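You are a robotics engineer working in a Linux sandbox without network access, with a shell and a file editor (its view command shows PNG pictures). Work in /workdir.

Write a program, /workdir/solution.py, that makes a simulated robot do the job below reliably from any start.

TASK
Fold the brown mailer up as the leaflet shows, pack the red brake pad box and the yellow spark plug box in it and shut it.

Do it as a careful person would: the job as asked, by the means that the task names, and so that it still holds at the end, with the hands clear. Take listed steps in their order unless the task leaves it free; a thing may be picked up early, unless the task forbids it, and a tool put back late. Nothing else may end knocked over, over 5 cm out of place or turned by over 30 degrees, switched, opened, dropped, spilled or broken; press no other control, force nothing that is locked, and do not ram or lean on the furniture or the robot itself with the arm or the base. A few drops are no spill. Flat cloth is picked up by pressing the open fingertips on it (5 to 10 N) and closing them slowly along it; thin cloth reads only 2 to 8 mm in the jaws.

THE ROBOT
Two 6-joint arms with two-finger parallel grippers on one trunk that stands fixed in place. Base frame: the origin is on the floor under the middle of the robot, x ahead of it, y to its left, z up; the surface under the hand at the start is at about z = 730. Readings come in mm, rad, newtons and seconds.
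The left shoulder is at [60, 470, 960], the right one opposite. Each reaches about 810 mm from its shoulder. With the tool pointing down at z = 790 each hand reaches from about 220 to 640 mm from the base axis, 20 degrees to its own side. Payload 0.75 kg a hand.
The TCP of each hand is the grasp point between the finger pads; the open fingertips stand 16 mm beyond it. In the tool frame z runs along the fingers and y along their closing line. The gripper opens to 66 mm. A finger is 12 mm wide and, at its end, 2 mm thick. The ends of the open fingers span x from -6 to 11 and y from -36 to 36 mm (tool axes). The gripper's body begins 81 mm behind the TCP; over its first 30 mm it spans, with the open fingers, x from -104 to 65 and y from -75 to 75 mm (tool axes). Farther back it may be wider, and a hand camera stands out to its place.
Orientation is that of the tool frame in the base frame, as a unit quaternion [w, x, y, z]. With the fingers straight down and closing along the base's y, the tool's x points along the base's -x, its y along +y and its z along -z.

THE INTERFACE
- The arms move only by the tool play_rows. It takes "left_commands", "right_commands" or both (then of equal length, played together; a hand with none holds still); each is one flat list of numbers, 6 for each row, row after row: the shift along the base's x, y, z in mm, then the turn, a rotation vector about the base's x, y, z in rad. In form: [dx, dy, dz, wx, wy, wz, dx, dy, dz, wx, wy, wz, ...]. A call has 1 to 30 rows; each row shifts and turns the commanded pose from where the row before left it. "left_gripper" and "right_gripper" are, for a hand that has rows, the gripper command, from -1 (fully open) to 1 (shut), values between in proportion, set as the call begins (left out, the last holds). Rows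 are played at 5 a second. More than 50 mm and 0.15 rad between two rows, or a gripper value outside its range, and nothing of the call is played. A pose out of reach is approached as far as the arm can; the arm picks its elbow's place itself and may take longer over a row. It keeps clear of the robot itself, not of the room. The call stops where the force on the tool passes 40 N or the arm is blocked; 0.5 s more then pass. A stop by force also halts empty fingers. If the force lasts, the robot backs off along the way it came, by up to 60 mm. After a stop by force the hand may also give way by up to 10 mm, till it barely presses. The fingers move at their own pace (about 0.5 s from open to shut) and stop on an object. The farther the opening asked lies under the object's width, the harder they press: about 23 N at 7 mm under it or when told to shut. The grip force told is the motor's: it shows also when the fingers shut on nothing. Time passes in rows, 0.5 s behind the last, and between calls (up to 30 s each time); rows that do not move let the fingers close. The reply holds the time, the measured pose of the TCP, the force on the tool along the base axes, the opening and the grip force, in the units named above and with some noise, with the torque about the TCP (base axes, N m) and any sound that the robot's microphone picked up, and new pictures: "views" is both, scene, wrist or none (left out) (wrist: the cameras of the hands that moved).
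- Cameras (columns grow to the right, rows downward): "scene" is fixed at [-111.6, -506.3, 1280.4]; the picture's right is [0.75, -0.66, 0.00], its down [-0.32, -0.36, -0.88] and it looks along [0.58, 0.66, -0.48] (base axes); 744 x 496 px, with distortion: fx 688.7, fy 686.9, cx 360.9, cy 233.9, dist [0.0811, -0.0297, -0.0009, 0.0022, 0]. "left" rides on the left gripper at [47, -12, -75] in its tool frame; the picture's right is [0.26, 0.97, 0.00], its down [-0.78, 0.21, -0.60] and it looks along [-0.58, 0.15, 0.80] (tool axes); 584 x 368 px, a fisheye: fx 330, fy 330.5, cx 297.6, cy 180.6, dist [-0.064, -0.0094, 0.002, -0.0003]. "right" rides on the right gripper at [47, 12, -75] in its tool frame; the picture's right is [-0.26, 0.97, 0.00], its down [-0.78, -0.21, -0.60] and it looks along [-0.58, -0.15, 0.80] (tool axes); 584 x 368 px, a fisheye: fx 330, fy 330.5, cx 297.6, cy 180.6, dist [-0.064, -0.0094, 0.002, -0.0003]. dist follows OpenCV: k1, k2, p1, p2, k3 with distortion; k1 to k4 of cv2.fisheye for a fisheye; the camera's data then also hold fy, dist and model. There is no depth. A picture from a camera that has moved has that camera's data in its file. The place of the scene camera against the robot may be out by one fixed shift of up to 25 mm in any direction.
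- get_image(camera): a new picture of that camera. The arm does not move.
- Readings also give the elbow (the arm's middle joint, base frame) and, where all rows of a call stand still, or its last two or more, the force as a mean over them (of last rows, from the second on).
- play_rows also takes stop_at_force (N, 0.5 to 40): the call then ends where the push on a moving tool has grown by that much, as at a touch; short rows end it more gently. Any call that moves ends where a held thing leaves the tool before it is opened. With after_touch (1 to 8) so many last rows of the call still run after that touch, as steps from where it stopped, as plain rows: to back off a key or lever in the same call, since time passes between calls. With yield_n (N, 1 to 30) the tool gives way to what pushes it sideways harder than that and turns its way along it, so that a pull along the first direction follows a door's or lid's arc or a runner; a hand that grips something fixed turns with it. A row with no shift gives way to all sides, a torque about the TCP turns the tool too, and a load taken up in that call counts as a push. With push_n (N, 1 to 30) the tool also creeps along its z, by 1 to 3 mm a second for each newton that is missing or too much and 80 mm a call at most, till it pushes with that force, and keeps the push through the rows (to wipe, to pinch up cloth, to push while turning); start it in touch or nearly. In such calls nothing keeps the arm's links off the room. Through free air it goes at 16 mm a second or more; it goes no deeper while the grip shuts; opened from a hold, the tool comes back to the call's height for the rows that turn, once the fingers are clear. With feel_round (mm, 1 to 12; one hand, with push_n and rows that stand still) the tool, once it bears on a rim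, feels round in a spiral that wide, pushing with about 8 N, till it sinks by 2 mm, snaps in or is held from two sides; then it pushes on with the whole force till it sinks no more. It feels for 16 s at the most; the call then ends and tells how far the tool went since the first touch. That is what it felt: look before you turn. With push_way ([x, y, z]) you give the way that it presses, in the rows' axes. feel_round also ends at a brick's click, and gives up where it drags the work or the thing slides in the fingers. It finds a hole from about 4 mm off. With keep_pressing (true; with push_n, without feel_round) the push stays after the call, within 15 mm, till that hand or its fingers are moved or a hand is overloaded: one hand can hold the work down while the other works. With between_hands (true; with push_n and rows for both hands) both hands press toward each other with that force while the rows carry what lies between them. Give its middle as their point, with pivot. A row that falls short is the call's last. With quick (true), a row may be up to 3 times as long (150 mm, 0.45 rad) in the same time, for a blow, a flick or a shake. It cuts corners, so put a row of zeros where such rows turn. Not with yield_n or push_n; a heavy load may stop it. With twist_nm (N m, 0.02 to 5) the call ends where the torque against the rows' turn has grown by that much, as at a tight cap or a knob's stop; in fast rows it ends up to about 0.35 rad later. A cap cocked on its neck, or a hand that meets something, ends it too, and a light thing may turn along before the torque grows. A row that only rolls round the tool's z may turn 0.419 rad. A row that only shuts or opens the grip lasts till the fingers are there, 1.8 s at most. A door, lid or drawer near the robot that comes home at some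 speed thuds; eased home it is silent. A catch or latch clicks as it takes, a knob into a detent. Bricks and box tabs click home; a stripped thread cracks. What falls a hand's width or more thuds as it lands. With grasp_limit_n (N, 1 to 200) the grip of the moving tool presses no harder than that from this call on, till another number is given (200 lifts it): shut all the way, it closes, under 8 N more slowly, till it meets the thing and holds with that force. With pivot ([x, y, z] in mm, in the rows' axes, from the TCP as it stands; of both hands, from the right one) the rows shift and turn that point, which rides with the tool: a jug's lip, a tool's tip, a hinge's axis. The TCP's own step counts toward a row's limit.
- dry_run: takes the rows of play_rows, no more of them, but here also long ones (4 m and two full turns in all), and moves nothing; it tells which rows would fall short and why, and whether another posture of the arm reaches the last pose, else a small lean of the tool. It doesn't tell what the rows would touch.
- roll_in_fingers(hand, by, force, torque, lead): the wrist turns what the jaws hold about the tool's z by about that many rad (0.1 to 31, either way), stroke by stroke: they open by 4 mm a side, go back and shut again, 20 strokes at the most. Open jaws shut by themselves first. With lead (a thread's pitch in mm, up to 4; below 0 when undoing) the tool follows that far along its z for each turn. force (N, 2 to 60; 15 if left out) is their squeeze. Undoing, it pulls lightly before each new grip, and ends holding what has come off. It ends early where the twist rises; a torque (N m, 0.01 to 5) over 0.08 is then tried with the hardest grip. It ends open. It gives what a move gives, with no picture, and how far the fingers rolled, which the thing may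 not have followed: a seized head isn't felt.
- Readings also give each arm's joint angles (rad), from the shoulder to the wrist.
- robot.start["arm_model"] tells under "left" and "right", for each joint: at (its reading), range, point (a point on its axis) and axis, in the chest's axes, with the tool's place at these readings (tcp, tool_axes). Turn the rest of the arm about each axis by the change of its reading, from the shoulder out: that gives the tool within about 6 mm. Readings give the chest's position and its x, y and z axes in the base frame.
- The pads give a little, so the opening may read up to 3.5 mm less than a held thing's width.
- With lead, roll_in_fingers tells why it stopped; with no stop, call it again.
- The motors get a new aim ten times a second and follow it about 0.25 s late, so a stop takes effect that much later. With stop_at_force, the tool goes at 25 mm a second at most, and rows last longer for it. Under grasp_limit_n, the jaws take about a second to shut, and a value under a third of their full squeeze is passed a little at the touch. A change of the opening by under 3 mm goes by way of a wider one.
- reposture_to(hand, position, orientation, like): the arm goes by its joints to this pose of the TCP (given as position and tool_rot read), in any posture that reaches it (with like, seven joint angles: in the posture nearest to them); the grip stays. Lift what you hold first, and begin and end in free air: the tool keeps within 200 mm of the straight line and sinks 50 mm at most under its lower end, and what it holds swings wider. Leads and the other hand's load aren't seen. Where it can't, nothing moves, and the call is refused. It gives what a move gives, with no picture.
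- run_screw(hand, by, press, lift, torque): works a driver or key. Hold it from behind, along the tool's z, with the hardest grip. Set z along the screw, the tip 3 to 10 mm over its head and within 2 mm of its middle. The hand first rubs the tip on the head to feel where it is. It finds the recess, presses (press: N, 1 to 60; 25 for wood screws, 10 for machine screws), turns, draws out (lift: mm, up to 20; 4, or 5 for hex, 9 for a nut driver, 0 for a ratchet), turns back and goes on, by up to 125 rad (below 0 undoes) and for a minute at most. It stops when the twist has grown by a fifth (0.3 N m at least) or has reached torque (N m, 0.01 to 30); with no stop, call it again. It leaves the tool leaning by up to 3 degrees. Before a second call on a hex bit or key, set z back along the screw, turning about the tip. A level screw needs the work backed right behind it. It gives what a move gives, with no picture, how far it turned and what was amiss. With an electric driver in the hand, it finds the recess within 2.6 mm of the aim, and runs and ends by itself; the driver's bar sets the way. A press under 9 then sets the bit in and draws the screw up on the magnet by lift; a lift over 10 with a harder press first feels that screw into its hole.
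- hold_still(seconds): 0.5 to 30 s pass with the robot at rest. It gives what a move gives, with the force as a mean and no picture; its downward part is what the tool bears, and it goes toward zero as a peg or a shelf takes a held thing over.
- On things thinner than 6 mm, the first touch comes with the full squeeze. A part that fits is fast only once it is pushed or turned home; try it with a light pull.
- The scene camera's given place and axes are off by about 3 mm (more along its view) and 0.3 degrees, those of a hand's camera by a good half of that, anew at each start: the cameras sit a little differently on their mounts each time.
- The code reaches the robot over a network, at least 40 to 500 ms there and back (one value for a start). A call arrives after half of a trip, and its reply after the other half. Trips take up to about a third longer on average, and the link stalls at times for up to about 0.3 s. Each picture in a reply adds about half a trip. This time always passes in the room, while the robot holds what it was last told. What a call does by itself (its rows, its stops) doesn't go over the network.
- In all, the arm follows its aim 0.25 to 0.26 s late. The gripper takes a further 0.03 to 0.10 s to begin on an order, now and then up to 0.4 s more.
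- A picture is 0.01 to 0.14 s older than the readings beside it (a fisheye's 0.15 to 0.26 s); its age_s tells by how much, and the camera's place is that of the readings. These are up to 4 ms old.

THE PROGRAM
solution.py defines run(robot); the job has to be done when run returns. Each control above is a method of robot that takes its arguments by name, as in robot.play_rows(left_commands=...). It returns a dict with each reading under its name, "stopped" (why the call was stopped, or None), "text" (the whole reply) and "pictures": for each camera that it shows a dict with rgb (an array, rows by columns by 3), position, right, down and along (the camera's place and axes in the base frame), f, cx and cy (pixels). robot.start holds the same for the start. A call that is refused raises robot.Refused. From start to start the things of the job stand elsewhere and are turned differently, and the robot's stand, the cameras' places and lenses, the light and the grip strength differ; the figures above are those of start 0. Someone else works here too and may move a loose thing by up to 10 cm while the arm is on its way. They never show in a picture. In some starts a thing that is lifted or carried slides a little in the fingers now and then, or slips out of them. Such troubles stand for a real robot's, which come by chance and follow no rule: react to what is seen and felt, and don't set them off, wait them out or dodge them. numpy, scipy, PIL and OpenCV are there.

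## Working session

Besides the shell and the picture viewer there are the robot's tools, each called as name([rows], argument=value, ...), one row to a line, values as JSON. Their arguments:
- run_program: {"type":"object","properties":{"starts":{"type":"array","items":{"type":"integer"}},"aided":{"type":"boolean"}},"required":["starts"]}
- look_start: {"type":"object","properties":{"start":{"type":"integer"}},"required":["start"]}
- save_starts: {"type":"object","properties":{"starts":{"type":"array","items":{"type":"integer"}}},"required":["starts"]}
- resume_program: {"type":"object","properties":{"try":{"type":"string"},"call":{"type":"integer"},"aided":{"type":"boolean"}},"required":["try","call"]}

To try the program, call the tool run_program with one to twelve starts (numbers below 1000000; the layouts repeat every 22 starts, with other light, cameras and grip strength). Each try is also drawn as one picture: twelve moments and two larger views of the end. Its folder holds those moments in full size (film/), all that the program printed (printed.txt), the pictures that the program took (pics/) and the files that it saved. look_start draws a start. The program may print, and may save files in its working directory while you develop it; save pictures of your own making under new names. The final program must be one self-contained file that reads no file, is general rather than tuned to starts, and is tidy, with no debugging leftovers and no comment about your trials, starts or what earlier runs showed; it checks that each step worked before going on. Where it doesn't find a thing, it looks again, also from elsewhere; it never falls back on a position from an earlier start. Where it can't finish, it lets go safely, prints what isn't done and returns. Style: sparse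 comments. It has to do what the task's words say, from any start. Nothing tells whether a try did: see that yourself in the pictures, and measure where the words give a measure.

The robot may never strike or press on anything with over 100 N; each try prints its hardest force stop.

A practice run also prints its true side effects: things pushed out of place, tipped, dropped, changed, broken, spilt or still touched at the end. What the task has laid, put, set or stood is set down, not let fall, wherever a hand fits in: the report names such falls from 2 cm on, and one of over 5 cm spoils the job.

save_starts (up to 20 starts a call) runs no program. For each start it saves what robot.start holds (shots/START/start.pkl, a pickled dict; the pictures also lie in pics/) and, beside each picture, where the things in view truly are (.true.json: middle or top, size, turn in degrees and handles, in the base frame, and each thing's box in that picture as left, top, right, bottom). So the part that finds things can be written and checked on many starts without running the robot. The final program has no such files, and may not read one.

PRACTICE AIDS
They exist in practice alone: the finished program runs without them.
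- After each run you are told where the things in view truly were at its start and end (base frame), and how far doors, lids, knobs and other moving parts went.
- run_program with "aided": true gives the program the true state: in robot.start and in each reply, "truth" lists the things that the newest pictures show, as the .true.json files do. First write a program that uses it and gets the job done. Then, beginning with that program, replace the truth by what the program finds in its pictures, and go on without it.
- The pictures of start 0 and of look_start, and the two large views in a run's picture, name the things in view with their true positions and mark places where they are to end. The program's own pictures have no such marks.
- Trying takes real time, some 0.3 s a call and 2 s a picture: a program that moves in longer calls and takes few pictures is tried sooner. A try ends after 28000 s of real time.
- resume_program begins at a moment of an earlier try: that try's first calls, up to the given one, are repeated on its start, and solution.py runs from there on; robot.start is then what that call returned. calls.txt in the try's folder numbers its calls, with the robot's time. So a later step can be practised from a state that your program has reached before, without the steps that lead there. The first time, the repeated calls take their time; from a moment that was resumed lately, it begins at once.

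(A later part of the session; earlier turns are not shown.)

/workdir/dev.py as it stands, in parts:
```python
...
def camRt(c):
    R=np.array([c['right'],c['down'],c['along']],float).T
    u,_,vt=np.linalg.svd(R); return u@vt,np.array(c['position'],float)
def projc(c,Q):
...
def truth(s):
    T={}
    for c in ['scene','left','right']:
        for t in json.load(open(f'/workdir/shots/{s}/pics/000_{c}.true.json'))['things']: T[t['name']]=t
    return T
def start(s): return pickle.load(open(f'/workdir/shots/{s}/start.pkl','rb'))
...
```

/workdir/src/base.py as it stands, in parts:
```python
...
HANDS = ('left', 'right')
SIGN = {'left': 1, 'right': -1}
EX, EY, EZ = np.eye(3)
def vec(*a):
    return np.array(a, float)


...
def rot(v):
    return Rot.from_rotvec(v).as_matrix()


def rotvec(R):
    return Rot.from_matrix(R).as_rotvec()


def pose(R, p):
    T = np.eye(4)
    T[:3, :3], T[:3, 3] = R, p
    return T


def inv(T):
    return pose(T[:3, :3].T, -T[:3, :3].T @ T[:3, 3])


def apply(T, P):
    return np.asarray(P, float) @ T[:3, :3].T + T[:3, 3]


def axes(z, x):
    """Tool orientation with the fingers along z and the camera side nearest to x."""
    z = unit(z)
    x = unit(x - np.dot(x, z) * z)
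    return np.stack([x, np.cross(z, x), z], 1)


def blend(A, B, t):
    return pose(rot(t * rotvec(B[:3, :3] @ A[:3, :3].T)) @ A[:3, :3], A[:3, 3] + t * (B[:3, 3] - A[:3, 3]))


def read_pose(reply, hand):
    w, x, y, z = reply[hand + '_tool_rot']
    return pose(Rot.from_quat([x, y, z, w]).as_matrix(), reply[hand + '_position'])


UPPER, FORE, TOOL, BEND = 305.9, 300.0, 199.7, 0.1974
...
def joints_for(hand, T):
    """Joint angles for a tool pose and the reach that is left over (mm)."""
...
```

```bash
cd /workdir; cat > tmp/flat.py <<'E'
import sys,pickle; sys.path.insert(0,'/workdir')
exec(open('/workdir/src/base.py').read())
from dev import projc,camRt,truth
from scipy.optimize import least_squares
from scipy.ndimage import map_coordinates
np.set_printoptions(precision=2,suppress=True,linewidth=200)
half=[(-109.5,10),(-109.5,90),(-107.5,90.5),(-107,111),(-92,137),(-58,137),(-54,133),(-54,96),None,(-52,96),(-52,151.5),(-49,151.6),(-48.5,158),(-46,214.5),(-9,214.5),None,(9,214.5),(46,214.5),(48.5,158),(49,151.6),(52,151.5),(52,96),None,(54,96),(54,133),(58,137),(92,137),(107,111),(107.5,90.5),None,(112,88),(116,99),(124,110),(138,122),(155,131.5),(185.5,131.5),(203,82.5),(209,82.5),(209.1,77.5),(244,77.5),(253,75),(259.5,68.5),(262,59.5),(262,0)]
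def samples(step=5):
    P=[];N=[];I=[]
    for s in(1,-1):
        for i,(a,b) in enumerate(zip(half,half[1:])):
            if a is None or b is None: continue
            a=vec(*a);b=vec(*b);L=np.linalg.norm(b-a)
            if L<8: continue
            n=max(1,int(L/step)); d=(b-a)/L
            for k in range(n):
                p=a+d*(2+(L-4)*(k+.5)/n)
                P.append([p[0],p[1]*s,2.8]);N.append([-d[1],d[0]*s,0]);I.append(i)
    return np.array(P),np.array(N),np.array(I)
P,N,I=samples()
def feat(rgb):
    f=cv2.GaussianBlur(rgb.astype(np.float32),(0,0),.7)
    return f
def fit(c,C,ranges=(30,15,8,4,4),dbg=None):
    f=feat(c['rgb']); br=f[...,0]-f[...,1]; lum=f.sum(2)/3
    ratio=br/(lum+20)
    for R_ in ranges:
        Ci=inv(C); Q=apply(Ci,P); p=projc(c,Q); t=projc(c,apply(Ci,P+np.cross(EZ,N)))-p
        n=np.stack([t[:,1],-t[:,0]],1); n/=np.linalg.norm(n,axis=1)[:,None]
        n*=np.sign(((projc(c,apply(Ci,P+N))-p)*n).sum(1))[:,None]
        s=np.arange(-R_-5,R_+5.1,.5)
        X=p[:,None]+s[None,:,None]*n[:,None]
        g=lambda im:map_coordinates(im,[X[...,1],X[...,0]],order=1,cval=np.nan)
        b=g(br); r=g(ratio); l=g(lum)
        d=(b[:,8:-12]-b[:,12:-8]); ok=(r[:,2:-18]>.12)&(r[:,20:]<-.05)&(l[:,20:]>35)
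        d=np.where(ok&np.isfinite(d),d,0); k=d.argmax(1).clip(1,d.shape[1]-2); ar=np.arange(len(k))
        a0,a1,a2=d[ar,k-1],d[ar,k],d[ar,k+1]
        good=(a1>8)&(a0>0)&(a2>0)&(Q[:,2]>20)
        off=s[10:-10][k]+.5*.5*(a0-a2)/np.minimum(a0-2*a1+a2,-1e-6)
        e=p+off[:,None]*n
        if good.sum()<20: return None
        def res(x):
            return ((projc(c,apply(inv(C@pose(rot(x[3:]/200),x[:3])),P[good]))-e[good])*n[good]).sum(1)
        o=least_squares(res,np.zeros(6),loss='cauchy',f_scale=max(.5,R_/6))
        C=C@pose(rot(o.x[3:]/200),o.x[:3])
    mm=np.abs(((projc(c,apply(inv(C),P+N))-projc(c,apply(inv(C),P)))*n).sum(1))
    if dbg is not None:
        im=cv2.resize(c['rgb'][:,:,::-1],None,fx=2,fy=2)
        for q,gd in zip(projc(c,apply(inv(C),P)),good): cv2.circle(im,tuple((q*2+.5).astype(int)),1,(0,255,0) if gd else (0,0,255),-1)
        dbg.append(im)
    return C,good,o.fun,-o.fun/mm[good]
def mailerT(s):
    m=truth(s)['brown mailer']; return pose(rot(EZ*np.radians(m['yaw']+90)),(*m['centre'][:2],730))
if __name__=='__main__':
    import collections
    E=collections.defaultdict(list); out=[]; dbg=[]
    for s in(0,4):
        L=pickle.load(open(f'runs/005_start{s}/log.pkl','rb')); M=mailerT(s)
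        for r in L[1:]:
            for h,c in r['pictures'].items():
                C0=inv(M)@pose(*camRt(c)); o=fit(c,C0,dbg=dbg)
                if o is None: continue
                C,good,res,mm=o
                T=read_pose(r,h); Tt=M@C@inv(M@C0)@T
                out.append((s,h,T,Tt,good.sum(),np.median(abs(res)),r[h+'_joint angles'],r[h+'_contact_force'],r[h+'_wrist_torque']))
                if np.median(abs(res))<.6:
                    for i,x in zip(I[good],mm): E[i].append(x)
                if s==0: print(s,h,good.sum(),'%.2f'%np.median(abs(res)),Tt[:3,3]-T[:3,3],np.degrees(rotvec(Tt[:3,:3]@T[:3,:3].T)),np.degrees(rotvec(T[:3,:3].T@Tt[:3,:3])))
    for i in sorted(E): print(half[i],half[i+1],len(E[i]),'%.2f'%np.median(E[i]))
    pickle.dump(out,open('tmp/cal.pkl','wb'))
    cv2.imwrite('tmp/a.png',np.vstack([np.hstack(dbg[i:i+2]) for i in(0,30)])[::1,::1])
E
python3 tmp/flat.py
```

```text
0 left 151 0.23 [ 3.31  1.99 -2.16] [0.76 1.53 1.85] [-0.71  1.4  -1.97]
0 left 66 0.16 [-0.12  1.02  0.22] [-1.44  2.82  0.46] [1.8  2.58 0.57]
0 left 124 0.21 [-1.31 -0.76  1.65] [-1.51  1.4   1.3 ] [ 0.43 -1.91 -1.46]
0 left 135 0.16 [-2.81  2.69 -2.57] [-0.52  2.92  0.64] [2.8  1.09 0.46]
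0 left 151 0.16 [ 1.34 -0.87  1.47] [-1.37  0.89  1.38] [ 0.08 -1.27 -1.72]
0 left 135 0.25 [ 1.32  3.17 -1.85] [-0.14  2.15  0.64] [-0.1   2.08 -0.84]
0 left 125 0.13 [-0.23  2.5  -1.98] [-0.17  1.59  1.54] [ 1.31 -0.06 -1.79]
0 left 145 0.14 [ 2.64  2.55 -2.78] [0.64 1.06 2.15] [-0.18  1.43 -2.02]
0 left 58 0.16 [ 2.09 -1.5   3.14] [-1.95  1.94  0.59] [ 2.06  1.89 -0.25]
0 left 190 0.18 [-1.25 -2.5   2.36] [-1.93  0.72  1.15] [-0.54 -1.8  -1.44]
0 left 98 0.17 [-2.78 -1.7   2.46] [-2.01  1.63  0.85] [ 2.14 -1.68 -0.26]
0 left 151 0.17 [-0.39 -2.6   0.41] [-0.39  1.42  1.25] [ 0.83  0.39 -1.71]
0 left 129 0.20 [-5.17  1.16  0.11] [-1.45  2.4   0.65] [ 1.8  -2.25 -0.01]
0 left 145 0.23 [ 1.01 -1.25  1.74] [-1.48  1.93  0.59] [ 1.84  1.56 -0.67]
0 left 141 0.16 [-0.79 -0.53 -0.51] [-0.42  1.54  1.52] [ 1.22  0.25 -1.82]
0 left 119 0.25 [ 1.38 -1.43  3.2 ] [-1.86  1.3   0.72] [ 2.27 -0.21 -0.69]
0 left 143 0.21 [-3.2  -0.69  1.95] [-1.66  2.27  0.7 ] [ 2.53 -1.41 -0.08]
0 left 133 0.18 [-2.62  5.05 -2.66] [0.27 2.32 1.59] [ 2.63 -0.33 -1.  ]
0 left 133 0.28 [ 3.3  -1.75  0.39] [-0.78  1.18  1.34] [ 0.79  0.08 -1.79]
0 left 78 0.12 [-0.28  1.44  2.79] [-2.05  2.28 -0.03] [1.89 2.29 0.77]
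0 left 110 0.18 [-0.73  0.19  0.56] [-1.16  1.4   1.22] [ 0.88 -1.27 -1.55]
0 left 96 0.27 [0.31 0.01 2.64] [-1.97  2.36  0.03] [1.19 2.71 0.83]
0 left 138 0.17 [ 2.57 -0.98  0.77] [-0.57  1.88  0.85] [ 0.66  1.55 -1.32]
0 left 92 0.19 [ 2.31 -1.37  3.47] [-2.19  1.31  0.63] [ 2.13  1.52 -0.25]
0 left 152 0.16 [-2.08 -1.07  2.59] [-2.05  0.93  0.81] [-0.16 -2.16 -1.02]
0 left 118 0.16 [ 2.51 -1.72  2.47] [-1.3   1.65  0.74] [ 1.44  1.36 -1.01]
0 right 133 0.12 [ 0.93 -0.14 -4.14] [-2.42 -1.75  3.4 ] [ 0.47  1.71 -4.17]
0 right 135 0.20 [ 2.59  1.37 -3.55] [-2.35 -2.64  2.12] [ 3.    0.3  -2.81]
0 right 145 0.18 [ 1.05  0.82 -4.71] [-2.32 -2.26  3.1 ] [ 1.38  1.28 -4.06]
0 right 141 0.20 [ 2.88 -0.46 -4.51] [-2.19 -2.62  2.6 ] [ 2.92 -0.5  -3.11]
0 right 132 0.20 [-2.   -1.04 -7.39] [-2.24 -1.96  3.13] [ 3.15 -0.85 -2.83]
0 right 142 0.21 [ 0.29  0.55 -5.05] [-2.38 -2.13  3.22] [ 1.94  0.52 -4.07]
0 right 143 0.23 [ 0.99 -0.78 -4.41] [-2.3  -2.07  2.8 ] [ 2.31  1.65 -3.07]
0 right 94 0.19 [-1.98 -1.9  -6.41] [-2.   -1.86  3.2 ] [ 1.5   2.26 -3.22]
0 right 86 0.16 [-2.76 -1.68 -5.81] [-1.53 -1.05  3.75] [-0.65  2.88 -2.96]
0 right 130 0.23 [ 1.13 -0.85 -5.52] [-2.46 -2.27  2.8 ] [ 2.55 -1.17 -3.34]
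0 right 116 0.17 [-0.36 -1.48 -5.67] [-2.09 -1.65  3.44] [ 0.28  2.21 -3.74]
0 right 136 0.20 [ 2.28  1.03 -3.52] [-2.57 -2.59  2.5 ] [ 2.98 -0.81 -3.17]
0 right 141 0.23 [-2.32 -0.92 -4.53] [-1.78 -1.03  3.43] [-0.94  2.62 -2.87]
0 right 146 0.19 [ 3.07  1.25 -3.01] [-2.26 -2.83  2.75] [ 2.03 -0.96 -3.96]
0 right 153 0.19 [-2.32  0.07 -4.15] [-1.92 -1.02  3.55] [-0.88  2.44 -3.25]
0 right 153 0.28 [-2.09  0.08 -3.67] [-1.56 -0.73  3.6 ] [-0.88  2.81 -2.69]
0 right 125 0.22 [ 1.37 -1.45 -6.02] [-2.4  -2.22  3.18] [ 2.09 -1.43 -3.79]
0 right 155 0.21 [-3.29 -0.94 -4.84] [-1.4  -1.05  3.78] [-0.31  2.73 -3.13]
0 right 110 0.22 [-3.33 -0.65 -6.86] [-1.72 -1.66  3.71] [ 0.91  2.14 -3.75]
0 right 131 0.26 [-1.97 -0.34 -6.5 ] [-2.29 -2.03  3.2 ] [ 2.41  0.98 -3.58]
0 right 166 0.18 [ 0.79  1.76 -4.18] [-2.41 -1.87  3.43] [ 0.61  1.33 -4.35]
0 right 77 0.20 [-2.34 -2.27 -4.96] [-2.14 -1.33  3.21] [ 0.56  3.27 -2.37]
0 right 181 0.20 [-1.57  1.02 -4.06] [-1.98 -1.01  3.87] [-0.95  1.8  -3.98]
0 right 144 0.18 [ 2.76 -0.08 -4.26] [-2.29 -2.65  2.57] [ 2.83 -0.57 -3.25]
0 right 127 0.20 [-3.75 -0.9  -5.04] [-1.53 -1.12  3.62] [-0.44  2.82 -2.93]
0 right 129 0.19 [ 3.63 -1.35 -4.78] [-2.   -2.64  3.01] [ 2.58 -0.18 -3.65]
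(-109.5, 10) (-109.5, 90) 480 0.07
(-107.5, 90.5) (-107, 111) 240 -0.33
(-107, 111) (-92, 137) 428 -0.14
(-92, 137) (-58, 137) 503 0.18
(-52, 96) (-52, 151.5) 265 1.17
(-48.5, 158) (-46, 214.5) 850 0.15
(-46, 214.5) (-9, 214.5) 429 -0.39
(9, 214.5) (46, 214.5) 525 -0.28
(46, 214.5) (48.5, 158) 1248 0.06
(52, 151.5) (52, 96) 357 0.94
(58, 137) (92, 137) 782 0.43
(92, 137) (107, 111) 830 -0.07
(107, 111) (107.5, 90.5) 540 -0.47
(112, 88) (116, 99) 131 -0.08
(116, 99) (124, 110) 295 -0.40
(124, 110) (138, 122) 412 -0.65
(138, 122) (155, 131.5) 381 -0.13
(155, 131.5) (185.5, 131.5) 692 -0.16
(185.5, 131.5) (203, 82.5) 1152 0.17
(209.1, 77.5) (244, 77.5) 690 0.26
(244, 77.5) (253, 75) 105 -0.63
(253, 75) (259.5, 68.5) 113 -1.20
(259.5, 68.5) (262, 59.5) 121 -0.84
(262, 59.5) (262, 0) 1448 -0.06
```

```bash
cd /workdir; cat > tmp/errm.py <<'E'
import sys,pickle; sys.path.insert(0,'/workdir')
exec(open('/workdir/src/base.py').read())
np.set_printoptions(precision=2,suppress=True,linewidth=200)
D=pickle.load(open('tmp/cal.pkl','rb'))
def jac(h,T):
    s=SIGN[h]; q,_=joints_for(h,T); az=-s*q[0]; S=vec(60,470*s,960)
    Rz=rot(az*EZ); ay=Rz@EY; up=q[1]+BEND; fo=q[1]+q[2]
    El=S+Rz@vec(np.sin(up),0,np.cos(up))*UPPER; fd=Rz@vec(np.sin(fo),0,np.cos(fo)); W=El+fd*FORE
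    a5=rot(fd*(-s*q[3]))@ay
    ax=[EZ,ay,ay,fd,a5,T[:3,2]]; pt=[S,S,El,W,W,W]
    J=np.array([np.r_[np.cross(a,T[:3,3]-p),a] for a,p in zip(ax,pt)]).T
    ms=[(S+El)/2,(El+W)/2,W+T[:3,2]*80]
    g=np.array([sum(m*np.dot(np.cross(c-p,-EZ),a) for m,c in list(zip((.8,.8,.9),ms))[k:]) for a,p,k in zip(ax,pt,(0,0,1,2,2,2))])*9.81e-3
    return J,g
for s in(0,4):
  for h in HANDS:
    d=[x for x in D if x[0]==s and x[1]==h and x[5]<.5]
    W=np.r_[1,1,1,200,200,200]
    Y=np.array([np.r_[x[3][:3,3]-x[2][:3,3],rotvec(x[3][:3,:3]@x[2][:3,:3].T)]*W for x in d])
    def basis(x,kinds):
        T=x[2];J,g=jac(h,T);B=[];R=T[:3,:3]
        if 'q' in kinds: B.append(J*.01)
        if 't' in kinds: B.append(np.block([[R,0*R],[0*R,R*.01]]))
        if 'b' in kinds: B.append(np.eye(6)*np.r_[1,1,1,.01,.01,.01])
        if 'p' in kinds: B.append(np.eye(6)[:,:3])
        if 'g' in kinds: B.append((J*g*.01)[:,1:5])
        if 'f' in kinds:
            tau=J.T@np.r_[np.array(x[7])/1000,x[8]]; B.append(J*tau*.01)
        return np.hstack(B)*W[:,None]
    print(s,h,len(d))
    for kinds in['q','t','bt','qt','qtp','qtpg','qtpgf','qtb']:
        A=np.vstack([basis(x,kinds) for x in d]); n=A.shape[1]
        c=np.linalg.solve(A.T@A+1e-2*np.eye(n),A.T@Y.ravel()); r=(Y.ravel()-A@c).reshape(-1,6)
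        print('  ',kinds,'pos',r[:,:3].std(0),'deg',np.degrees(r[:,3:].std(0)/200),c if kinds in('qt','qtpg','qtpgf') else '')
E
python3 tmp/errm.py
```

```text
0 left 26
   q pos [1.56 1.08 0.39] deg [0.2  0.12 0.16] 
   t pos [1.87 1.98 1.96] deg [1.21 0.91 0.77] 
   bt pos [1.42 1.6  1.95] deg [0.37 0.24 0.42] 
   qt pos [0.45 0.72 0.48] deg [0.16 0.1  0.12] [ 1.93 -0.48  0.08 -4.81  1.44  1.41 -1.44 -1.49  2.55 -0.3  -0.06  1.41]
   qtp pos [0.46 0.45 0.46] deg [0.11 0.12 0.12] 
   qtpg pos [0.41 0.44 0.43] deg [0.08 0.09 0.11] [ 2.51  1.17 -1.08 -4.81  1.64  1.67 -1.53 -1.32  2.83 -0.34 -0.04  1.67 -4.    0.63  1.66 -0.09 -0.01  0.05  0.65]
   qtpgf pos [0.4  0.4  0.38] deg [0.08 0.1  0.11] [ 2.51  1.4  -0.87 -4.82  1.58  1.67 -1.52 -1.4   2.54 -0.36 -0.03  1.67 -3.87  0.51  1.5  -0.13 -0.05 -0.24  0.45  0.01 -0.01  0.04  0.08 -0.06  1.19]
   qtb pos [0.44 0.44 0.45] deg [0.11 0.12 0.12] 
0 right 26
   q pos [0.58 1.07 1.79] deg [0.15 0.18 0.1 ] 
   t pos [1.59 1.47 1.15] deg [0.78 1.6  0.62] 
   bt pos [1.14 1.35 1.16] deg [0.34 0.44 0.51] 
   qt pos [0.71 0.9  1.44] deg [0.19 0.18 0.09] [ 0.99  1.58 -1.75 -4.2   2.51 -1.39 -0.92  0.38  0.91  0.5  -0.29 -1.39]
   qtp pos [0.65 0.62 1.27] deg [0.19 0.15 0.09] 
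   qtpg pos [0.54 0.68 1.15] deg [0.2  0.15 0.09] [ 1.81  1.41 -3.65 -4.33  2.11 -1.01 -0.6   1.48  0.02  0.59 -0.49 -1.01  5.63 -0.07 -0.39 -0.05  0.84 -0.1   0.03]
   qtpgf pos [0.5  0.66 1.14] deg [0.2  0.15 0.09] [ 1.81  1.55 -3.71 -4.31  2.21 -1.   -0.65  1.52 -0.5   0.6  -0.48 -1.    5.59 -0.13 -0.97 -0.06  0.82  0.37  0.01  0.05  0.01  0.04 -0.49 -0.07 -0.85]
   qtb pos [0.46 0.65 0.59] deg [0.11 0.09 0.11] 
4 left 26
   q pos [0.87 1.68 0.77] deg [0.17 0.12 0.16] 
   t pos [1.86 1.81 1.85] deg [0.99 0.61 0.65] 
   bt pos [1.1  1.4  1.77] deg [0.35 0.2  0.41] 
   qt pos [0.57 0.73 0.71] deg [0.17 0.07 0.14] [ 1.83 -0.26  0.21 -3.9   1.53 -0.13 -0.97  2.14  1.4  -0.29  0.19 -0.13]
   qtp pos [0.57 0.73 0.68] deg [0.16 0.07 0.13] 
   qtpg pos [0.57 0.71 0.66] deg [0.16 0.07 0.14] [ 2.13  0.41 -1.03 -3.85  1.66  0.01 -0.93  2.05  1.04 -0.28  0.21  0.01 -1.95  0.28  0.27 -0.03  0.19 -0.36  0.28]
   qtpgf pos [0.57 0.71 0.65] deg [0.16 0.07 0.13] [ 2.11  0.45 -1.08 -3.85  1.62 -0.01 -0.94  2.08  1.04 -0.29  0.2  -0.01 -1.87  0.25  0.4  -0.04  0.22 -0.39  0.15 -0.01  0.04 -0.   -0.01 -0.01  1.76]
   qtb pos [0.56 0.72 0.6 ] deg [0.15 0.06 0.12] 
4 right 26
   q pos [0.98 1.02 1.23] deg [0.24 0.13 0.11] 
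   t pos [1.97 1.65 2.48] deg [0.81 1.26 0.67] 
   bt pos [1.81 1.61 2.41] deg [0.3  0.36 0.36] 
   qt pos [0.45 0.71 0.97] deg [0.22 0.1  0.1 ] [-1.58 -0.51  0.97  4.57 -1.63 -1.47 -1.72 -0.04  0.42  0.18 -0.52 -1.47]
   qtp pos [0.37 0.67 0.79] deg [0.2  0.09 0.1 ] 
   qtpg pos [0.35 0.65 0.76] deg [0.21 0.09 0.1 ] [-1.09 -0.49 -0.13  4.57 -1.66 -1.23 -2.12  0.54  1.93  0.23 -0.45 -1.23  1.68 -2.95  1.45  0.03  0.2   0.17  0.26]
   qtpgf pos [0.35 0.64 0.75] deg [0.2  0.09 0.1 ] [-1.09 -0.45 -0.11  4.57 -1.64 -1.22 -2.11  0.55  1.93  0.22 -0.45 -1.22  1.68 -2.94  1.45  0.02  0.2   0.19  0.23 -0.02  0.02  0.02 -0.04 -0.04  0.42]
   qtb pos [0.32 0.7  0.68] deg [0.2  0.09 0.1 ] 
```

```bash
cd /workdir; cat > tmp/fric.py <<'E'
import sys,pickle; sys.path.insert(0,'/workdir')
exec(open('/workdir/tmp/errm.py').read().split('for s in(0,4)')[0])
from scipy.optimize import least_squares
np.set_printoptions(precision=3,suppress=True,linewidth=200)
for s,h in[(0,'left'),(4,'left'),(0,'right')]:
    L=pickle.load(open(f'runs/005_start{s}/log.pkl','rb')); d=[]
    T0=read_pose(L[0],h); dR=axes(-EZ,-EX)@T0[:3,:3].T
    for i in range(2,len(L)):
        if h in L[i]['pictures']:
            A,B=L[i-1]['cmd'][h],L[i]['cmd'][h]
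            v=joints_for(h,B)[0]-joints_for(h,blend(A,B,.8))[0]
            d.append((B,read_pose(L[i],h),v,jac(h,B)[1],L[i][h+'_contact_force'],L[i][h+'_wrist_torque']))
    def err(x):
        return np.array([joints_for(h,M)[0]-joints_for(h,pose(B[:3,:3]@T0[:3,:3].T@axes(-EZ,-EX) if 0 else B[:3,:3]@rot(x[3:6]),B[:3,3]+x[:3]))[0] for B,M,v,g,_,_ in d])
    V=np.array([x[2] for x in d]);G=np.array([x[3] for x in d])
    def res(x): return ((err(x)-(G*x[6:12]-np.tanh(V/.004)*x[12:18]))*np.r_[500,500,300,200,200,60]).ravel()
    o=least_squares(res,np.zeros(18),loss='soft_l1')
    print(s,h,o.x[:3],o.x[3:6],rotvec(T0[:3,:3].T@axes(-EZ,-EX)),'\n g',o.x[6:12]*1000,'f',o.x[12:]*1000,'res',o.fun.reshape(-1,6).std(0))
    if s==0 and h=='left':
        e=err(o.x)
        for k in range(len(d)):
            tau=jac(h,d[k][1])[0].T@np.r_[np.array(d[k][4])/1000,d[k][5]] ; J=jac(h,d[k][1])[0].copy(); tau=J.T@np.r_[np.array(d[k][4])/1000,d[k][5]]
            print((e[k]*1000).round(),(V[k]*1000).round(),tau.round(2))
from dev import *
def hit(c,px,z):
    R,t=camRt(c); p=cv2.undistortPoints(np.array([[px]],float),np.array([[c['f'],0,c['cx']],[0,c['fy'],c['cy']],[0,0,1]]),np.array(c['dist']))[0,0]
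    d=R@np.r_[p,1]; return t+d*(z-t[2])/d[2]
for s,pts in[(0,[(110,209),(390,488)]),(4,[(140,200),(400,490)]),(11,[(530,150),(515,490)]),(8,[(530,200),(518,490)])]:
    c=start(s)['pictures']['scene']
    print(s,[hit(c,p,z)[0].round() for z in(833,815) for p in pts])
E
python3 tmp/fric.py
```

```text
0 left [-2.08   1.375  9.369] [ 0.018 -0.01   0.002] [ 0.01  -0.01  -0.002] 
 g [108588.969      3.687     -0.861      0.876      5.976  41006.745] f [ 3.183 12.776  5.185  3.667  1.794  1.653] res [1.316 2.172 1.964 1.233 1.168 0.419]
[  2.  15.   7. -12.   5.  19.] [ 108.  118.  -26. -125. -148.  131.] [ 0.07  0.49  2.39 -0.23  1.37 -0.09]
[  4.  13.   7. -10.  -5.   5.] [ -44.  199. -323.   22.  267.   18.] [-0.1   1.9   4.33  0.22  2.88 -0.  ]
[ 2. 32. -5. -1. -2.  3.] [ -88.  -72.  125.  206.  -62. -604.] [ 0.2   0.43 -2.68 -0.12 -1.66  0.08]
[ -3.  27. -16.   1.   7.  -5.] [  41.  157. -271.  -20.  253.  189.] [ 0.95  1.25  3.86 -0.18  2.48  0.01]
[ 7. 32. -4. -2. -3.  2.] [-133.  -36.  113.  527.  -64. -718.] [-0.04  0.6  -2.37 -0.16 -0.99  0.12]
[-4. 18. -3. -2.  2. -7.] [  39.   88. -191.   19.  193.  342.] [0.3  0.7  3.29 0.02 1.84 0.07]
[  6.  34. -11.  -3.   7.   1.] [ -37.  -15.   71.   29.  -82. -407.] [-0.52  0.91 -2.06  0.06 -1.38  0.1 ]
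[-5. 31. -7. -7. -3.  6.] [  49.  -36.   48. -114.   -3.  276.] [ 0.38  0.42 -2.44  0.2  -0.95 -0.08]
[ 3. 13.  2. -9. -5.  3.] [ -67.  141. -203.  119.  159.  133.] [-1.24  0.35  3.27  0.28  2.24  0.06]
[  5.  33.  -5.  -0. -12.  -3.] [-161. -137.  132.  179.   -9. -691.] [-0.02  0.29 -1.83 -0.22 -1.34  0.05]
[ 0. 20. -5. -8.  4.  1.] [  39.  166. -244.   36.  161.  194.] [-0.72  0.56  3.27  0.43  2.12  0.04]
[ -7.  30.  -2.   8.  -3. -11.] [  50. -109.  121.  -85. -114.  189.] [ 0.5   0.38 -2.74 -0.13 -1.51 -0.05]
[-2. 16.  5.  4. -5.  6.] [  12.   94. -139.  -80.  135. -177.] [ 0.4   0.96  3.44  0.06  1.91 -0.02]
[-2. 36. -9. -8.  8. -2.] [   3.  -44.   75.   28. -110.  331.] [ 0.61  0.33 -3.35 -0.02 -2.26  0.07]
[ -3.  33. -10.   6.   9.   0.] [  12.  -18.   85.  -38. -118. -163.] [ 0.61  0.78 -2.01 -0.   -1.27 -0.08]
[ 1. 11. 14. -3. -5. -6.] [ -31.   67. -118.   61.   86.   74.] [-0.93  0.88  3.35  0.48  1.89  0.09]
[-4. 44. -1.  2.  1. -1.] [  40.  -17.   -8.  -57.   57. -105.] [ 0.14  1.86 -0.27  0.03 -1.15 -0.03]
[ -6.  39. -10.   9.   2.  -9.] [  39.   -8.   79. -153.  -87.   42.] [-0.92  0.43 -3.14  0.09 -2.15 -0.03]
[  4.  31. -11. -26.   8.  20.] [ -18.  -57.  134.  307. -170.    0.] [ 0.38  0.48 -2.49 -0.06 -1.16  0.1 ]
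[  1.  11.  16.  -1. -16.  -4.] [ -18.  254. -447.    6.  327.  132.] [-0.72  2.2   4.55  0.09  3.43  0.03]
[ 0. 41. -8. -4.  3.  3.] [ -38.  -85.  161.  138. -156. -494.] [ 0.38  0.3  -2.8  -0.08 -1.61  0.05]
[-1. 20. -6. -0.  4. -6.] [ -24.   95. -160.   99.  143.  372.] [-0.43  0.87  2.7   0.33  1.94 -0.01]
[ -8.  41. -10.   6.   8.  -1.] [  34.  -74.  111.   -8. -145.  -39.] [ 0.36 -0.05 -3.24 -0.3  -1.88 -0.08]
[-3. 19. -0. -2. -5. -2.] [-58.  55. -55.  36.  77. -20.] [-0.4   0.62  3.24  0.77  1.83  0.06]
[ 3. 37. -7. -5.  1.  2.] [ -67.  -86.   89.   79.  -47. -536.] [ 0.27  0.06 -2.83 -0.21 -1.68  0.07]
[-3. 11. 14. -1. -2. -7.] [ 45.  74. -77.  42.   7. 407.] [-0.4   0.04  2.47  0.4   1.84  0.09]
4 left [0.09  1.338 7.161] [ 0.019 -0.011 -0.004] [ 0.012 -0.008 -0.004] 
 g [20600.989     2.531     1.159   -16.848     8.636 14580.618] f [ 1.819 13.684  6.1    2.857  2.286  2.902] res [1.107 1.966 1.772 0.651 0.88  0.285]
0 right [ 0.677 -0.712  7.571] [-0.007 -0.017  0.004] [-0.004 -0.014  0.004] 
 g [22625.168     2.522     2.128    12.311     4.34  10252.54 ] f [ 0.434 16.546  7.435  1.143  3.869  3.359] res [1.68  4.013 2.257 0.583 0.864 0.336]
0 [np.float64(200.0), np.float64(161.0), np.float64(213.0), np.float64(172.0)]
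4 [np.float64(184.0), np.float64(186.0), np.float64(191.0), np.float64(193.0)]
11 [np.float64(182.0), np.float64(185.0), np.float64(180.0), np.float64(183.0)]
8 [np.float64(198.0), np.float64(187.0), np.float64(196.0), np.float64(185.0)]
```

```bash
cd /workdir; cat >> src/base.py <<'E'


def pose_for(hand, q):
    s = SIGN[hand]
    Rz, up, fore = rot(-s * q[0] * EZ), q[1] + BEND, q[1] + q[2]
    wrist = vec(60, 470 * s, 960) + Rz @ vec(UPPER * np.sin(up) + FORE * np.sin(fore), 0, UPPER * np.cos(up) + FORE * np.cos(fore))
    R = Rz @ Rot.from_euler('YZY', (fore, -s * q[3], q[4])).as_matrix() @ rot(-s * q[5] * EZ)
    return pose(R, wrist + TOOL * R[:, 2])


def twist(x):
    """A small pose from a shift (mm) and a turn (in mm at a 200 mm lever)."""
    return pose(rot(np.asarray(x[3:6]) / 200), x[:3])


def untwist(T):
    return np.r_[T[:3, 3], 200 * rotvec(T[:3, :3])]


class ArmModel:
    """Maps the pose that an arm reads to where its tool truly is: joint offsets, stand and camera mount."""
    PRIOR = np.r_[[6] * 6, 3, 3, 3, 1.5, 1.5, 1.5, 2, 2, 2, 0.7, 0.7, 0.7]
    CENTRE = pose(np.eye(3), (330, 0, 780))

    def __init__(self, hand):
        self.hand, self.x = hand, np.zeros(18)

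    def stand(self, x):
        return self.CENTRE @ twist(x[6:12]) @ inv(self.CENTRE)

    def true(self, T, x=None):
        x = self.x if x is None else x
        q = joints_for(self.hand, T)[0]
        return self.stand(x) @ pose_for(self.hand, q + x[:6] / 200) @ inv(pose_for(self.hand, q)) @ T

    def read(self, T):
        T = inv(self.stand(self.x)) @ T
        q = joints_for(self.hand, T)[0]
        return pose_for(self.hand, q - self.x[:6] / 200) @ inv(pose_for(self.hand, q)) @ T

    def camera(self, T, C, x=None):
        x = self.x if x is None else x
        return self.true(T, x) @ inv(T) @ C @ twist(x[12:])
E
cat > tmp/cal2.py <<'E'
import sys,pickle; sys.path.insert(0,'/workdir')
exec(open('/workdir/tmp/flat.py').read().split("if __name__")[0])
D=pickle.load(open('tmp/cal.pkl','rb'))
for s in(0,4):
  L=pickle.load(open(f'runs/005_start{s}/log.pkl','rb')); X={}
  for h in HANDS:
    mount=inv(read_pose(L[0],h))@pose(*camRt(L[0]['pictures'][h]))
    d=[x for x in D if x[0]==s and x[1]==h and x[5]<.5]
    A=ArmModel(h)
    def res(x): return np.r_[np.ravel([untwist(inv(o[3])@A.camera(o[2],o[2]@mount,x)@inv(mount)) for o in d])/.5,x/A.PRIOR]
    o=least_squares(res,A.x,loss='soft_l1'); print(s,h,o.x,o.fun[:-18].reshape(-1,6).std(0)*.5); X[h]=o.x
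    A.x=o.x; print(untwist(inv(A.read(A.true(d[0][2])))@d[0][2]), mount[:3,3])
  pickle.dump(X,open(f'tmp/cal_{s}.pkl','wb'))
E
python3 tmp/cal2.py
cat > src/rig1.py <<'E'
import pickle, json, os, sys
np.set_printoptions(precision=1, suppress=True, linewidth=200)
LOG = open('log.txt', 'w')
def say(*a): print(*a, file=LOG, flush=True)
SHORT = {'front wall':'F','back wall':'B','left front ear':'lfe','right front ear':'rfe','left back ear':'lbe','right back ear':'rbe','left outer wall':'lo','right outer wall':'ro','left wall top':'lt','right wall top':'rt','left inner wall':'li','right inner wall':'ri','lid':'lid','left lid wing':'lw','right lid wing':'rw','tuck flap':'tuck'}
def truth_line(r):
    out = []
    for t in r.get('truth', []):
        if t['name'] == 'brown mailer': out.insert(0, 'M%s %d t%d' % ([int(v) for v in t['centre']], t['yaw'], t['tilt']))
        elif 'now' in t and abs(t['now']) > 0.5: out.append('%s=%d' % (SHORT[t['name'][13:]], t['now']))
    return ' '.join(out)
TIP = 16.0
class Rig:
    def __init__(self, robot, s, state=None):
        self.robot = robot
        self.last = robot.start
        self.cmd = {h: read_pose(robot.start, h) for h in HANDS}
        self.log = [robot.start]
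        self.arm = {h: ArmModel(h) for h in HANDS}
        for h, x in pickle.load(open('/workdir/tmp/cal_%d.pkl' % s, 'rb')).items(): self.arm[h].x = x
        self.bias = {h: np.zeros(6) for h in HANDS}
        self.aim = {h: self.now(h) for h in HANDS}
        m = [t for t in robot.start['truth'] if t['name'] == 'brown mailer'][0]
        self.M = pose(rot(EZ * np.radians(m['yaw'] + 90)), (*m['centre'][:2], 730))
        if state:
            r = pickle.load(open('/workdir/runs/%s/log.pkl' % state[0], 'rb'))[state[1]]
            self.cmd, self.aim, self.bias = r['cmd'], r['aim'], r['bias']
            self.log = [None] * state[1] + [r]
    def now(self, h):
        return self.arm[h].true(read_pose(self.last, h)) @ pose(np.eye(3), TIP * EZ)
    def at(self, p, z, x):
        return self.M @ pose(axes(vec(*z), vec(*x)), p)
    def line(self, h, goal, step=25, turn=0.1, A=None):
        A = self.aim[h] if A is None else A
        n = int(max(1, np.ceil(np.linalg.norm(goal[:3, 3] - A[:3, 3]) / step), np.ceil(np.linalg.norm(rotvec(goal[:3, :3] @ A[:3, :3].T)) / turn)))
        return [blend(A, goal, (i + 1) / n) for i in range(n)]
    def play(self, paths, still=1, views='none', tag='', **kw):
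        n = max(len(p) for p in paths.values()) + still
        paths = {h: p + [p[-1]] * (n - len(p)) for h, p in paths.items()}
        for k in range(0, n, 30):
            args = {}
            for h, p in paths.items():
                rows = []
                for G in p[k:k + 30]:
                    A = self.cmd[h]; b = self.bias[h]
                    T = self.arm[h].read(G @ pose(np.eye(3), -TIP * EZ))
                    T = pose(rot(b[3:]) @ T[:3, :3], T[:3, 3] + b[:3])
                    rows += list(T[:3, 3] - A[:3, 3]) + list(rotvec(T[:3, :3] @ A[:3, :3].T))
                    self.cmd[h] = T; self.aim[h] = G
                args[h + '_commands'] = [float(x) for x in rows]
            r = self.last = self.robot.play_rows(**args, views=views if k + 30 >= n else 'none', **kw)
            r['cmd'] = dict(self.cmd); r['aim'] = dict(self.aim); r['bias'] = {h: b.copy() for h, b in self.bias.items()}
            self.log.append(r)
            for h in paths:
                Mi = inv(self.M)
                say(len(self.log) - 1, tag, h[0], 'aim', (Mi @ self.aim[h])[:3, 3], 'is', (Mi @ self.now(h))[:3, 3], 'F', r[h + '_contact_force'] @ self.M[:3, :3], 'o', r[h + '_opening'], r['stopped'] or '', [k for k in r if 'reach' in k or 'sound' in k or 'hear' in k] or '', truth_line(r))
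            if r['stopped']: break
        return r
    def go(self, h, goal, step=25, turn=0.1, **kw):
        return self.play({h: self.line(h, goal, step, turn)}, **kw)
    def settle(self, hands, n=3, tol=1.0):
        for _ in range(n):
            todo = []
            for h in hands:
                T = read_pose(self.last, h); G = self.arm[h].read(self.aim[h] @ pose(np.eye(3), -TIP * EZ))
                e = np.r_[G[:3, 3] - T[:3, 3], rotvec(G[:3, :3] @ T[:3, :3].T)]
                if np.linalg.norm(e[:3]) > tol: self.bias[h] += e; todo.append(h)
            if not todo: break
            self.play({h: [self.aim[h]] for h in todo}, tag='settle')
    def save(self):
        pickle.dump(self.log, open('log.pkl', 'wb'))
def run(robot):
    rig = Rig(robot, START, STATE)
    try: job(rig)
    finally: rig.save()
E
cat > src/exp.py <<'E'
START, STATE = 4, None
def job(rig):
    L, R = 'left', 'right'
    c = np.sqrt(.5)
    rig.play({L: rig.line(L, rig.at((0, 230, 90), (0, -c, -c), (-1, 0, 0))), R: rig.line(R, rig.at((20, -20, 90), (0, .25, -1), (0, -1, 0)))}, left_gripper=1, right_gripper=1, views='both')
    rig.play({L: rig.line(L, rig.at((0, 226, 15), (0, -c, -c), (-1, 0, 0))), R: rig.line(R, rig.at((20, -20, 20), (0, .25, -1), (0, -1, 0)))})
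    rig.settle(HANDS)
    for z in (10, 6, 3, 0, -3, -6):
        rig.go(R, rig.at((20, -20, z), (0, .25, -1), (0, -1, 0)), step=3, tag='press')
    for z in (10, 6, 3, 0, -3, -6):
        rig.go(L, rig.at((0, 226, z), (0, -c, -c), (-1, 0, 0)), step=3, tag='down')
    rig.go(L, rig.aim[L], views='both')
    for v in range(222, 196, -4):
        rig.go(L, rig.at((0, v, -6), (0, -c, -c), (-1, 0, 0)), step=3, tag='in')
    rig.go(L, rig.aim[L], views='both')
    for z in range(-2, 30, 4):
        rig.go(L, rig.at((0, 198, z), (0, -c, -c), (-1, 0, 0)), step=3, tag='up')
    rig.go(L, rig.aim[L], views='both')
E
cat src/base.py src/rig1.py src/exp.py > solution.py
```

```text
0 left [-4.34  0.11 -1.37  9.67  3.68 -6.52 -1.24  0.62 -0.37  0.22 -0.28  0.77 -1.76 -0.63  2.23 -0.19  0.25  0.33] [0.34 0.5  0.44 0.4  0.38 0.38]
[ 0. -0.  0.  0.  0.  0.] [ 47.63 -12.04 -75.25]
0 right [ 2.13  2.46 -1.75 -7.32  4.48 -3.74  3.22  0.82  0.39 -1.02 -2.58  1.84  0.84 -0.33  0.73 -0.94  0.39  0.18] [0.54 0.49 0.41 0.3  0.37 0.26]
[ 0. -0. -0. -0.  0. -0.] [ 47.11  12.88 -75.5 ]
4 left [-3.98  0.58 -0.83  8.49  3.87  0.   -0.15  0.67  0.36  0.18 -1.23  0.07  1.57  0.82  1.61  0.34  0.33  0.18] [0.47 0.86 0.46 0.41 0.37 0.46]
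[-0.  0. -0.  0. -0. -0.] [ 46.75 -13.19 -74.89]
4 right [-2.87 -0.52  0.63  9.61 -3.04 -5.25 -0.17 -3.14  0.2  -0.7  -0.42  0.49  0.76  0.28  2.72 -0.89  0.2   0.05] [0.5  0.72 0.45 0.46 0.52 0.48]
[-0. -0. -0.  0. -0. -0.] [ 47.36  12.33 -75.51]
```

run_program(starts=[4], aided=true)

```text
start 4: the program ran to its end; ended at 50 s after 35 calls; force stops 1, the hardest at 46 N; side effects: mailer is still touched; picture: runs/006_start4/film.png
truly, at the start (base frame, mm): brown mailer middle [306.0, 24.0, 731.0], turned -98.0 degrees; red brake pad box middle [545.0, -137.0, 741.0], turned 14.0 degrees; brown mailer inside top [310.0, 24.0, 733.0], turned -98.0 degrees; yellow spark plug box middle [524.0, -251.0, 741.0], turned 76.0 degrees; round orange lens middle [405.0, -300.0, 754.0], turned -90.0 degrees; round orange lens middle [305.0, -300.0, 754.0], turned -90.0 degrees; chrome reflector bowl middle [370.0, -385.0, 741.0], turned -90.0 degrees; blue jet kit box middle [324.0, -230.0, 739.0], turned -90.0 degrees; large white bulb middle [280.0, -417.0, 757.0], turned -90.0 degrees; brown mailer left outer wall middle [324.0, 146.0, 731.0], turned to -0.0 degrees (shut 90.0, open 0.0); brown mailer left back ear middle [400.0, 124.0, 731.0], turned to 0.0 degrees (shut 90.0, open 0.0); brown mailer back wall middle [386.0, 13.0, 731.0], turned to -0.0 degrees (shut 90.0, open 0.0); black lamp housing middle [485.0, -435.0, 744.0], turned -90.0 degrees; brown mailer left wall top middle [328.0, 178.0, 731.0], turned to -0.0 degrees (shut 90.0, open 0.0); red reflector button middle [360.0, -457.0, 737.0], turned -90.0 degrees; brown mailer left front ear middle [244.0, 147.0, 731.0], turned to -0.0 degrees (shut 90.0, open 0.0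)
truly, at the end (base frame, mm): brown mailer middle [308.0, 14.0, 731.0], turned -98.0 degrees; red brake pad box middle [545.0, -137.0, 741.0], turned 14.0 degrees; brown mailer inside top [312.0, 14.0, 733.0], turned -98.0 degrees; yellow spark plug box middle [524.0, -251.0, 741.0], turned 76.0 degrees; brown mailer left inner wall middle [333.0, 199.0, 733.0], turned to 0.4 degrees (shut 90.0, open 0.0); brown mailer back wall middle [388.0, 4.0, 731.0], turned to 0.0 degrees (shut 90.0, open 0.0); brown mailer left wall top middle [329.0, 168.0, 732.0], turned to 0.6 degrees (shut 90.0, open 0.0); brown mailer front wall middle [229.0, 25.0, 732.0], turned to 0.0 degrees (shut 90.0, open 0.0); brown mailer left outer wall middle [325.0, 136.0, 732.0], turned to 0.7 degrees (shut 90.0, open 0.0); brown mailer right outer wall middle [292.0, -107.0, 732.0], turned to 0.0 degrees (shut 90.0, open 0.0); brown mailer right back ear middle [372.0, -107.0, 732.0], turned to 0.0 degrees (shut 90.0, open 0.0); brown mailer left back ear middle [402.0, 115.0, 732.0], turned to 0.0 degrees (shut 90.0, open 0.0); brown mailer right front ear middle [215.0, -86.0, 732.0], turned to 0.0 degrees (shut 90.0, open 0.0); brown mailer lid middle [467.0, -7.0, 731.0], turned to -0.0 degrees (shut 90.0, open 0.0); brown mailer left front ear middle [245.0, 136.0, 732.0], turned to 0.0 degrees (shut 90.0, open 0.0); brown mailer right wall top middle [288.0, -139.0, 732.0], turned to -0.0 degrees (shut 90.0, open 0.0)
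truly, parts that move: brown mailer left outer wall turns from 90 (shut) to 0 (open) degrees: -0 at the start, -0 to 1.3 on the way, 0.7 at the end; brown mailer left back ear turns from 90 (shut) to 0 (open) degrees: 0 at the start, 0 to 0 on the way, 0 at the end; brown mailer back wall turns from 90 (shut) to 0 (open) degrees: -0 at the start, -0 to -0 on the way, 0 at the end; brown mailer left wall top turns from 90 (shut) to 0 (open) degrees: -0 at the start, -0 to 0.6 on the way, 0.6 at the end; brown mailer left front ear turns from 90 (shut) to 0 (open) degrees: -0 at the start, -0 to -0 on the way, 0 at the end; brown mailer left inner wall turns from 90 (shut) to 0 (open) degrees: -0 at the start, -0 to 0.4 on the way, 0.4 at the end; brown mailer right outer wall turns from 90 (shut) to 0 (open) degrees: -0 at the start, -0 to -0 on the way, 0 at the end; brown mailer right back ear turns from 90 (shut) to 0 (open) degrees: 0 at the start, 0 to 0 on the way, 0 at the end
```

```bash
cd /workdir; d=$(ls -d runs/* | tail -1); cat $d/log.txt; ls $d/pics/*.png
```

```text
1  l aim [  0. 230.  90.] is [  0.2 229.6  98.3] F [-0.5 -0.7  3.4] o 0.0   M[306, 24, 731] -98 t0
1  r aim [ 20. -20.  90.] is [ 20.2 -26.1  87.2] F [ -4.5 -10.5   2.1] o 0.0   M[306, 24, 731] -98 t0
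2  l aim [  0. 226.  15.] is [ -5.  226.3  21.8] F [-4.5  0.9  5.3] o 0.0   M[306, 24, 731] -98 t0
2  r aim [ 20. -20.  20.] is [ 22.1 -21.3  23.3] F [1.4 1.2 4.1] o 0.0   M[306, 24, 731] -98 t0
3 settle l aim [  0. 226.  15.] is [ -0.3 225.8  14.4] F [-5.8  1.2  4.7] o 0.0   M[306, 24, 731] -98 t0
3 settle r aim [ 20. -20.  20.] is [ 18.8 -22.6  17.4] F [-2.4 -5.5  2.7] o 0.0   M[306, 24, 731] -98 t0
4 settle r aim [ 20. -20.  20.] is [ 19.  -21.3  17.5] F [ -3.9 -11.    1.7] o 0.0   M[306, 24, 731] -98 t0
5 settle r aim [ 20. -20.  20.] is [ 18.9 -21.3  17.8] F [-4.  -8.8  1. ] o 0.0   M[306, 24, 731] -98 t0
6 press r aim [ 20. -20.  10.] is [ 19.6 -17.5  12.9] F [-1.  -0.6  3.2] o 0.0   M[306, 24, 731] -98 t0
7 press r aim [ 20. -20.   6.] is [ 19.9 -17.    9.8] F [-0.8 -2.5  3.3] o 0.0   M[306, 24, 731] -98 t0
8 press r aim [ 20. -20.   3.] is [ 19.8 -17.4   6.6] F [-0.5 -1.3  3.5] o 0.0   M[306, 24, 731] -98 t0
9 press r aim [ 20. -20.   0.] is [ 20.2 -17.    5.2] F [-2.1 -2.1  6.9] o 0.0   M[306, 25, 731] -98 t0
10 press r aim [ 20. -20.  -3.] is [ 20.3 -16.7   5. ] F [-2.2 -7.1 10.9] o 0.0   M[306, 25, 731] -98 t0
11 press r aim [ 20. -20.  -6.] is [ 20.5 -15.6   5. ] F [-3.5 -7.9 13. ] o 0.0   M[307, 26, 731] -98 t0
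12 down l aim [  0. 226.  10.] is [  0.5 225.5  10.1] F [-4.5  1.2  6.1] o 0.0   M[307, 26, 731] -98 t0
13 down l aim [  0. 226.   6.] is [  0.4 225.4   5.8] F [-4.  1.  5.] o 0.0   M[307, 26, 731] -98 t0
14 down l aim [  0. 226.   3.] is [ -0.1 225.7   3.1] F [-3.5  0.6  5.5] o 0.0   M[307, 26, 731] -98 t0
15 down l aim [  0. 226.   0.] is [ -0.2 225.6   1.2] F [-7.7  3.6 12.2] o 0.0   M[307, 26, 731] -98 t0
16 down l aim [  0. 226.  -3.] is [ -0.2 225.5   1.1] F [-10.1   4.9  19.1] o 0.0   M[307, 27, 731] -98 t0
17 down l aim [  0. 226.  -6.] is [  0.  225.6   1.1] F [-12.5   8.2  26.7] o 0.0   M[307, 27, 731] -98 t0
18  l aim [  0. 226.  -6.] is [ -0.  225.6   1. ] F [-13.2   8.2  28.5] o 0.0   M[307, 27, 731] -98 t0
19 in l aim [  0. 222.  -6.] is [  0.  225.5   1. ] F [-11.8  11.5  26.8] o 0.0   M[307, 27, 731] -98 t0
20 in l aim [  0. 218.  -6.] is [  1.2 223.6   4.4] F [ 0.6 -0.4  2.8] o 0.0 stopped in row 3 (left hand): the force on the tool passed its limit at 46 N (the readings are from after the stop); the commanded pose is now the measured one  M[307, 27, 731] -98 t0
21 in l aim [  0. 214.  -6.] is [  0.7 221.8   3.3] F [-0.5  1.3  3.1] o 0.0   M[307, 27, 731] -98 t0
22 in l aim [  0. 210.  -6.] is [  0.7 220.5   3.3] F [-2.1  2.7  5. ] o 0.0   M[308, 27, 731] -98 t0
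23 in l aim [  0. 206.  -6.] is [  2.2 219.    3.3] F [-3.3  5.2  6.3] o 0.7   M[308, 26, 731] -99 t0
24 in l aim [  0. 202.  -6.] is [  3.6 217.1   3.1] F [-3.3  6.   4.7] o 0.7   M[308, 24, 731] -99 t0
25 in l aim [  0. 198.  -6.] is [  3.4 211.8   3.4] F [-3.9  5.2  4.7] o 0.5   M[309, 18, 731] -98 t0
26  l aim [  0. 198.  -6.] is [  3.2 210.3   3.3] F [-4.1  5.   5.8] o 0.5   M[309, 17, 731] -98 t0
27 up l aim [  0. 198.  -2.] is [  2.4 209.2   3.4] F [ 0.   2.6 -1.7] o 0.5   M[309, 16, 731] -98 t0
28 up l aim [  0. 198.   2.] is [  0.7 208.7   3.6] F [ 5.8  1.  -9. ] o 0.2   M[308, 15, 731] -98 t0
29 up l aim [  0. 198.   6.] is [  0.9 208.    7. ] F [ 5.2  0.6 -9.5] o 0.0   M[309, 15, 731] -98 t0 lo=1
30 up l aim [  0. 198.  10.] is [  0.5 205.9  11.5] F [ 5.4 -1.3 -9.7] o 0.0   M[308, 14, 731] -98 t0 lt=0 lo=0
31 up l aim [  0. 198.  14.] is [ -0.1 206.3  15.1] F [ 3.5 -0.4 -8.2] o 0.0   M[308, 14, 731] -98 t0 lt=0 lo=0
32 up l aim [  0. 198.  18.] is [  1.  206.   19.7] F [ 6.3 -1.5 -8.9] o 0.0   M[308, 14, 731] -98 t0 lt=0 lo=0
33 up l aim [  0. 198.  22.] is [  1.1 205.9  23.8] F [ 5.6 -1.4 -9.3] o 0.0   M[308, 14, 731] -98 t0 lt=0 lo=0
34 up l aim [  0. 198.  26.] is [  0.9 205.6  28.3] F [ 6.6 -1.9 -8.7] o 0.0   M[308, 14, 731] -98 t0 lt=0 lo=0
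35  l aim [  0. 198.  26.] is [  0.8 205.6  28.4] F [ 4.6 -1.9 -7.9] o 0.0   M[308, 14, 731] -98 t0 lt=0 lo=0
runs/006_start4/pics/000_left.png
runs/006_start4/pics/000_right.png
runs/006_start4/pics/000_scene.png
runs/006_start4/pics/001_left.png
runs/006_start4/pics/001_right.png
runs/006_start4/pics/001_scene.png
runs/006_start4/pics/021_left.png
runs/006_start4/pics/021_scene.png
runs/006_start4/pics/030_left.png
runs/006_start4/pics/030_scene.png
runs/006_start4/pics/041_left.png
runs/006_start4/pics/041_scene.png
```

```bash
cd /workdir; cat > mont.py <<'E'
import sys,cv2,glob,numpy as np,os
# mont.py RUN scale cols names...   (hand pictures are turned upright)
d=sorted(glob.glob('/workdir/runs/'+sys.argv[1]+'*'))[-1] if sys.argv[1]!='-' else sorted(glob.glob('/workdir/runs/*'))[-1]
sc=float(sys.argv[2]); cols=int(sys.argv[3]); ims=[]
for n in sys.argv[4:]:
    crop=None
    if ':' in n: n,c=n.split(':'); crop=[int(v) for v in c.split(',')]
    for f in sorted(glob.glob(d+'/pics/'+n+'*.png') or glob.glob(d+'/'+n+'*.png')):
        im=cv2.imread(f)
        if crop: im=im[crop[1]:crop[3],crop[0]:crop[2]]
        W=int(584*sc); im=cv2.resize(im,(W,int(W*im.shape[0]/im.shape[1])),interpolation=cv2.INTER_CUBIC if W>im.shape[1] else cv2.INTER_AREA)
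        im=(255*(im/255.)**.8).astype(np.uint8)
        cv2.putText(im,os.path.basename(f)[:-4],(5,15),0,.5,(0,255,255)); ims.append(im)
rows=[]
for i in range(0,len(ims),cols):
    r=ims[i:i+cols]; H=max(x.shape[0] for x in r)
    r=[np.pad(x,((0,H-x.shape[0]),(0,0),(0,0))) for x in r]+[np.zeros((H,W,3),np.uint8)]*(cols-len(r))
    rows.append(np.hstack(r))
cv2.imwrite('/workdir/tmp/a.png',np.vstack(rows))
E
python3 mont.py - 1.2 2 021_l 030_l 041_l 030_s:150,0,600,330
```

```text
(no output)
```

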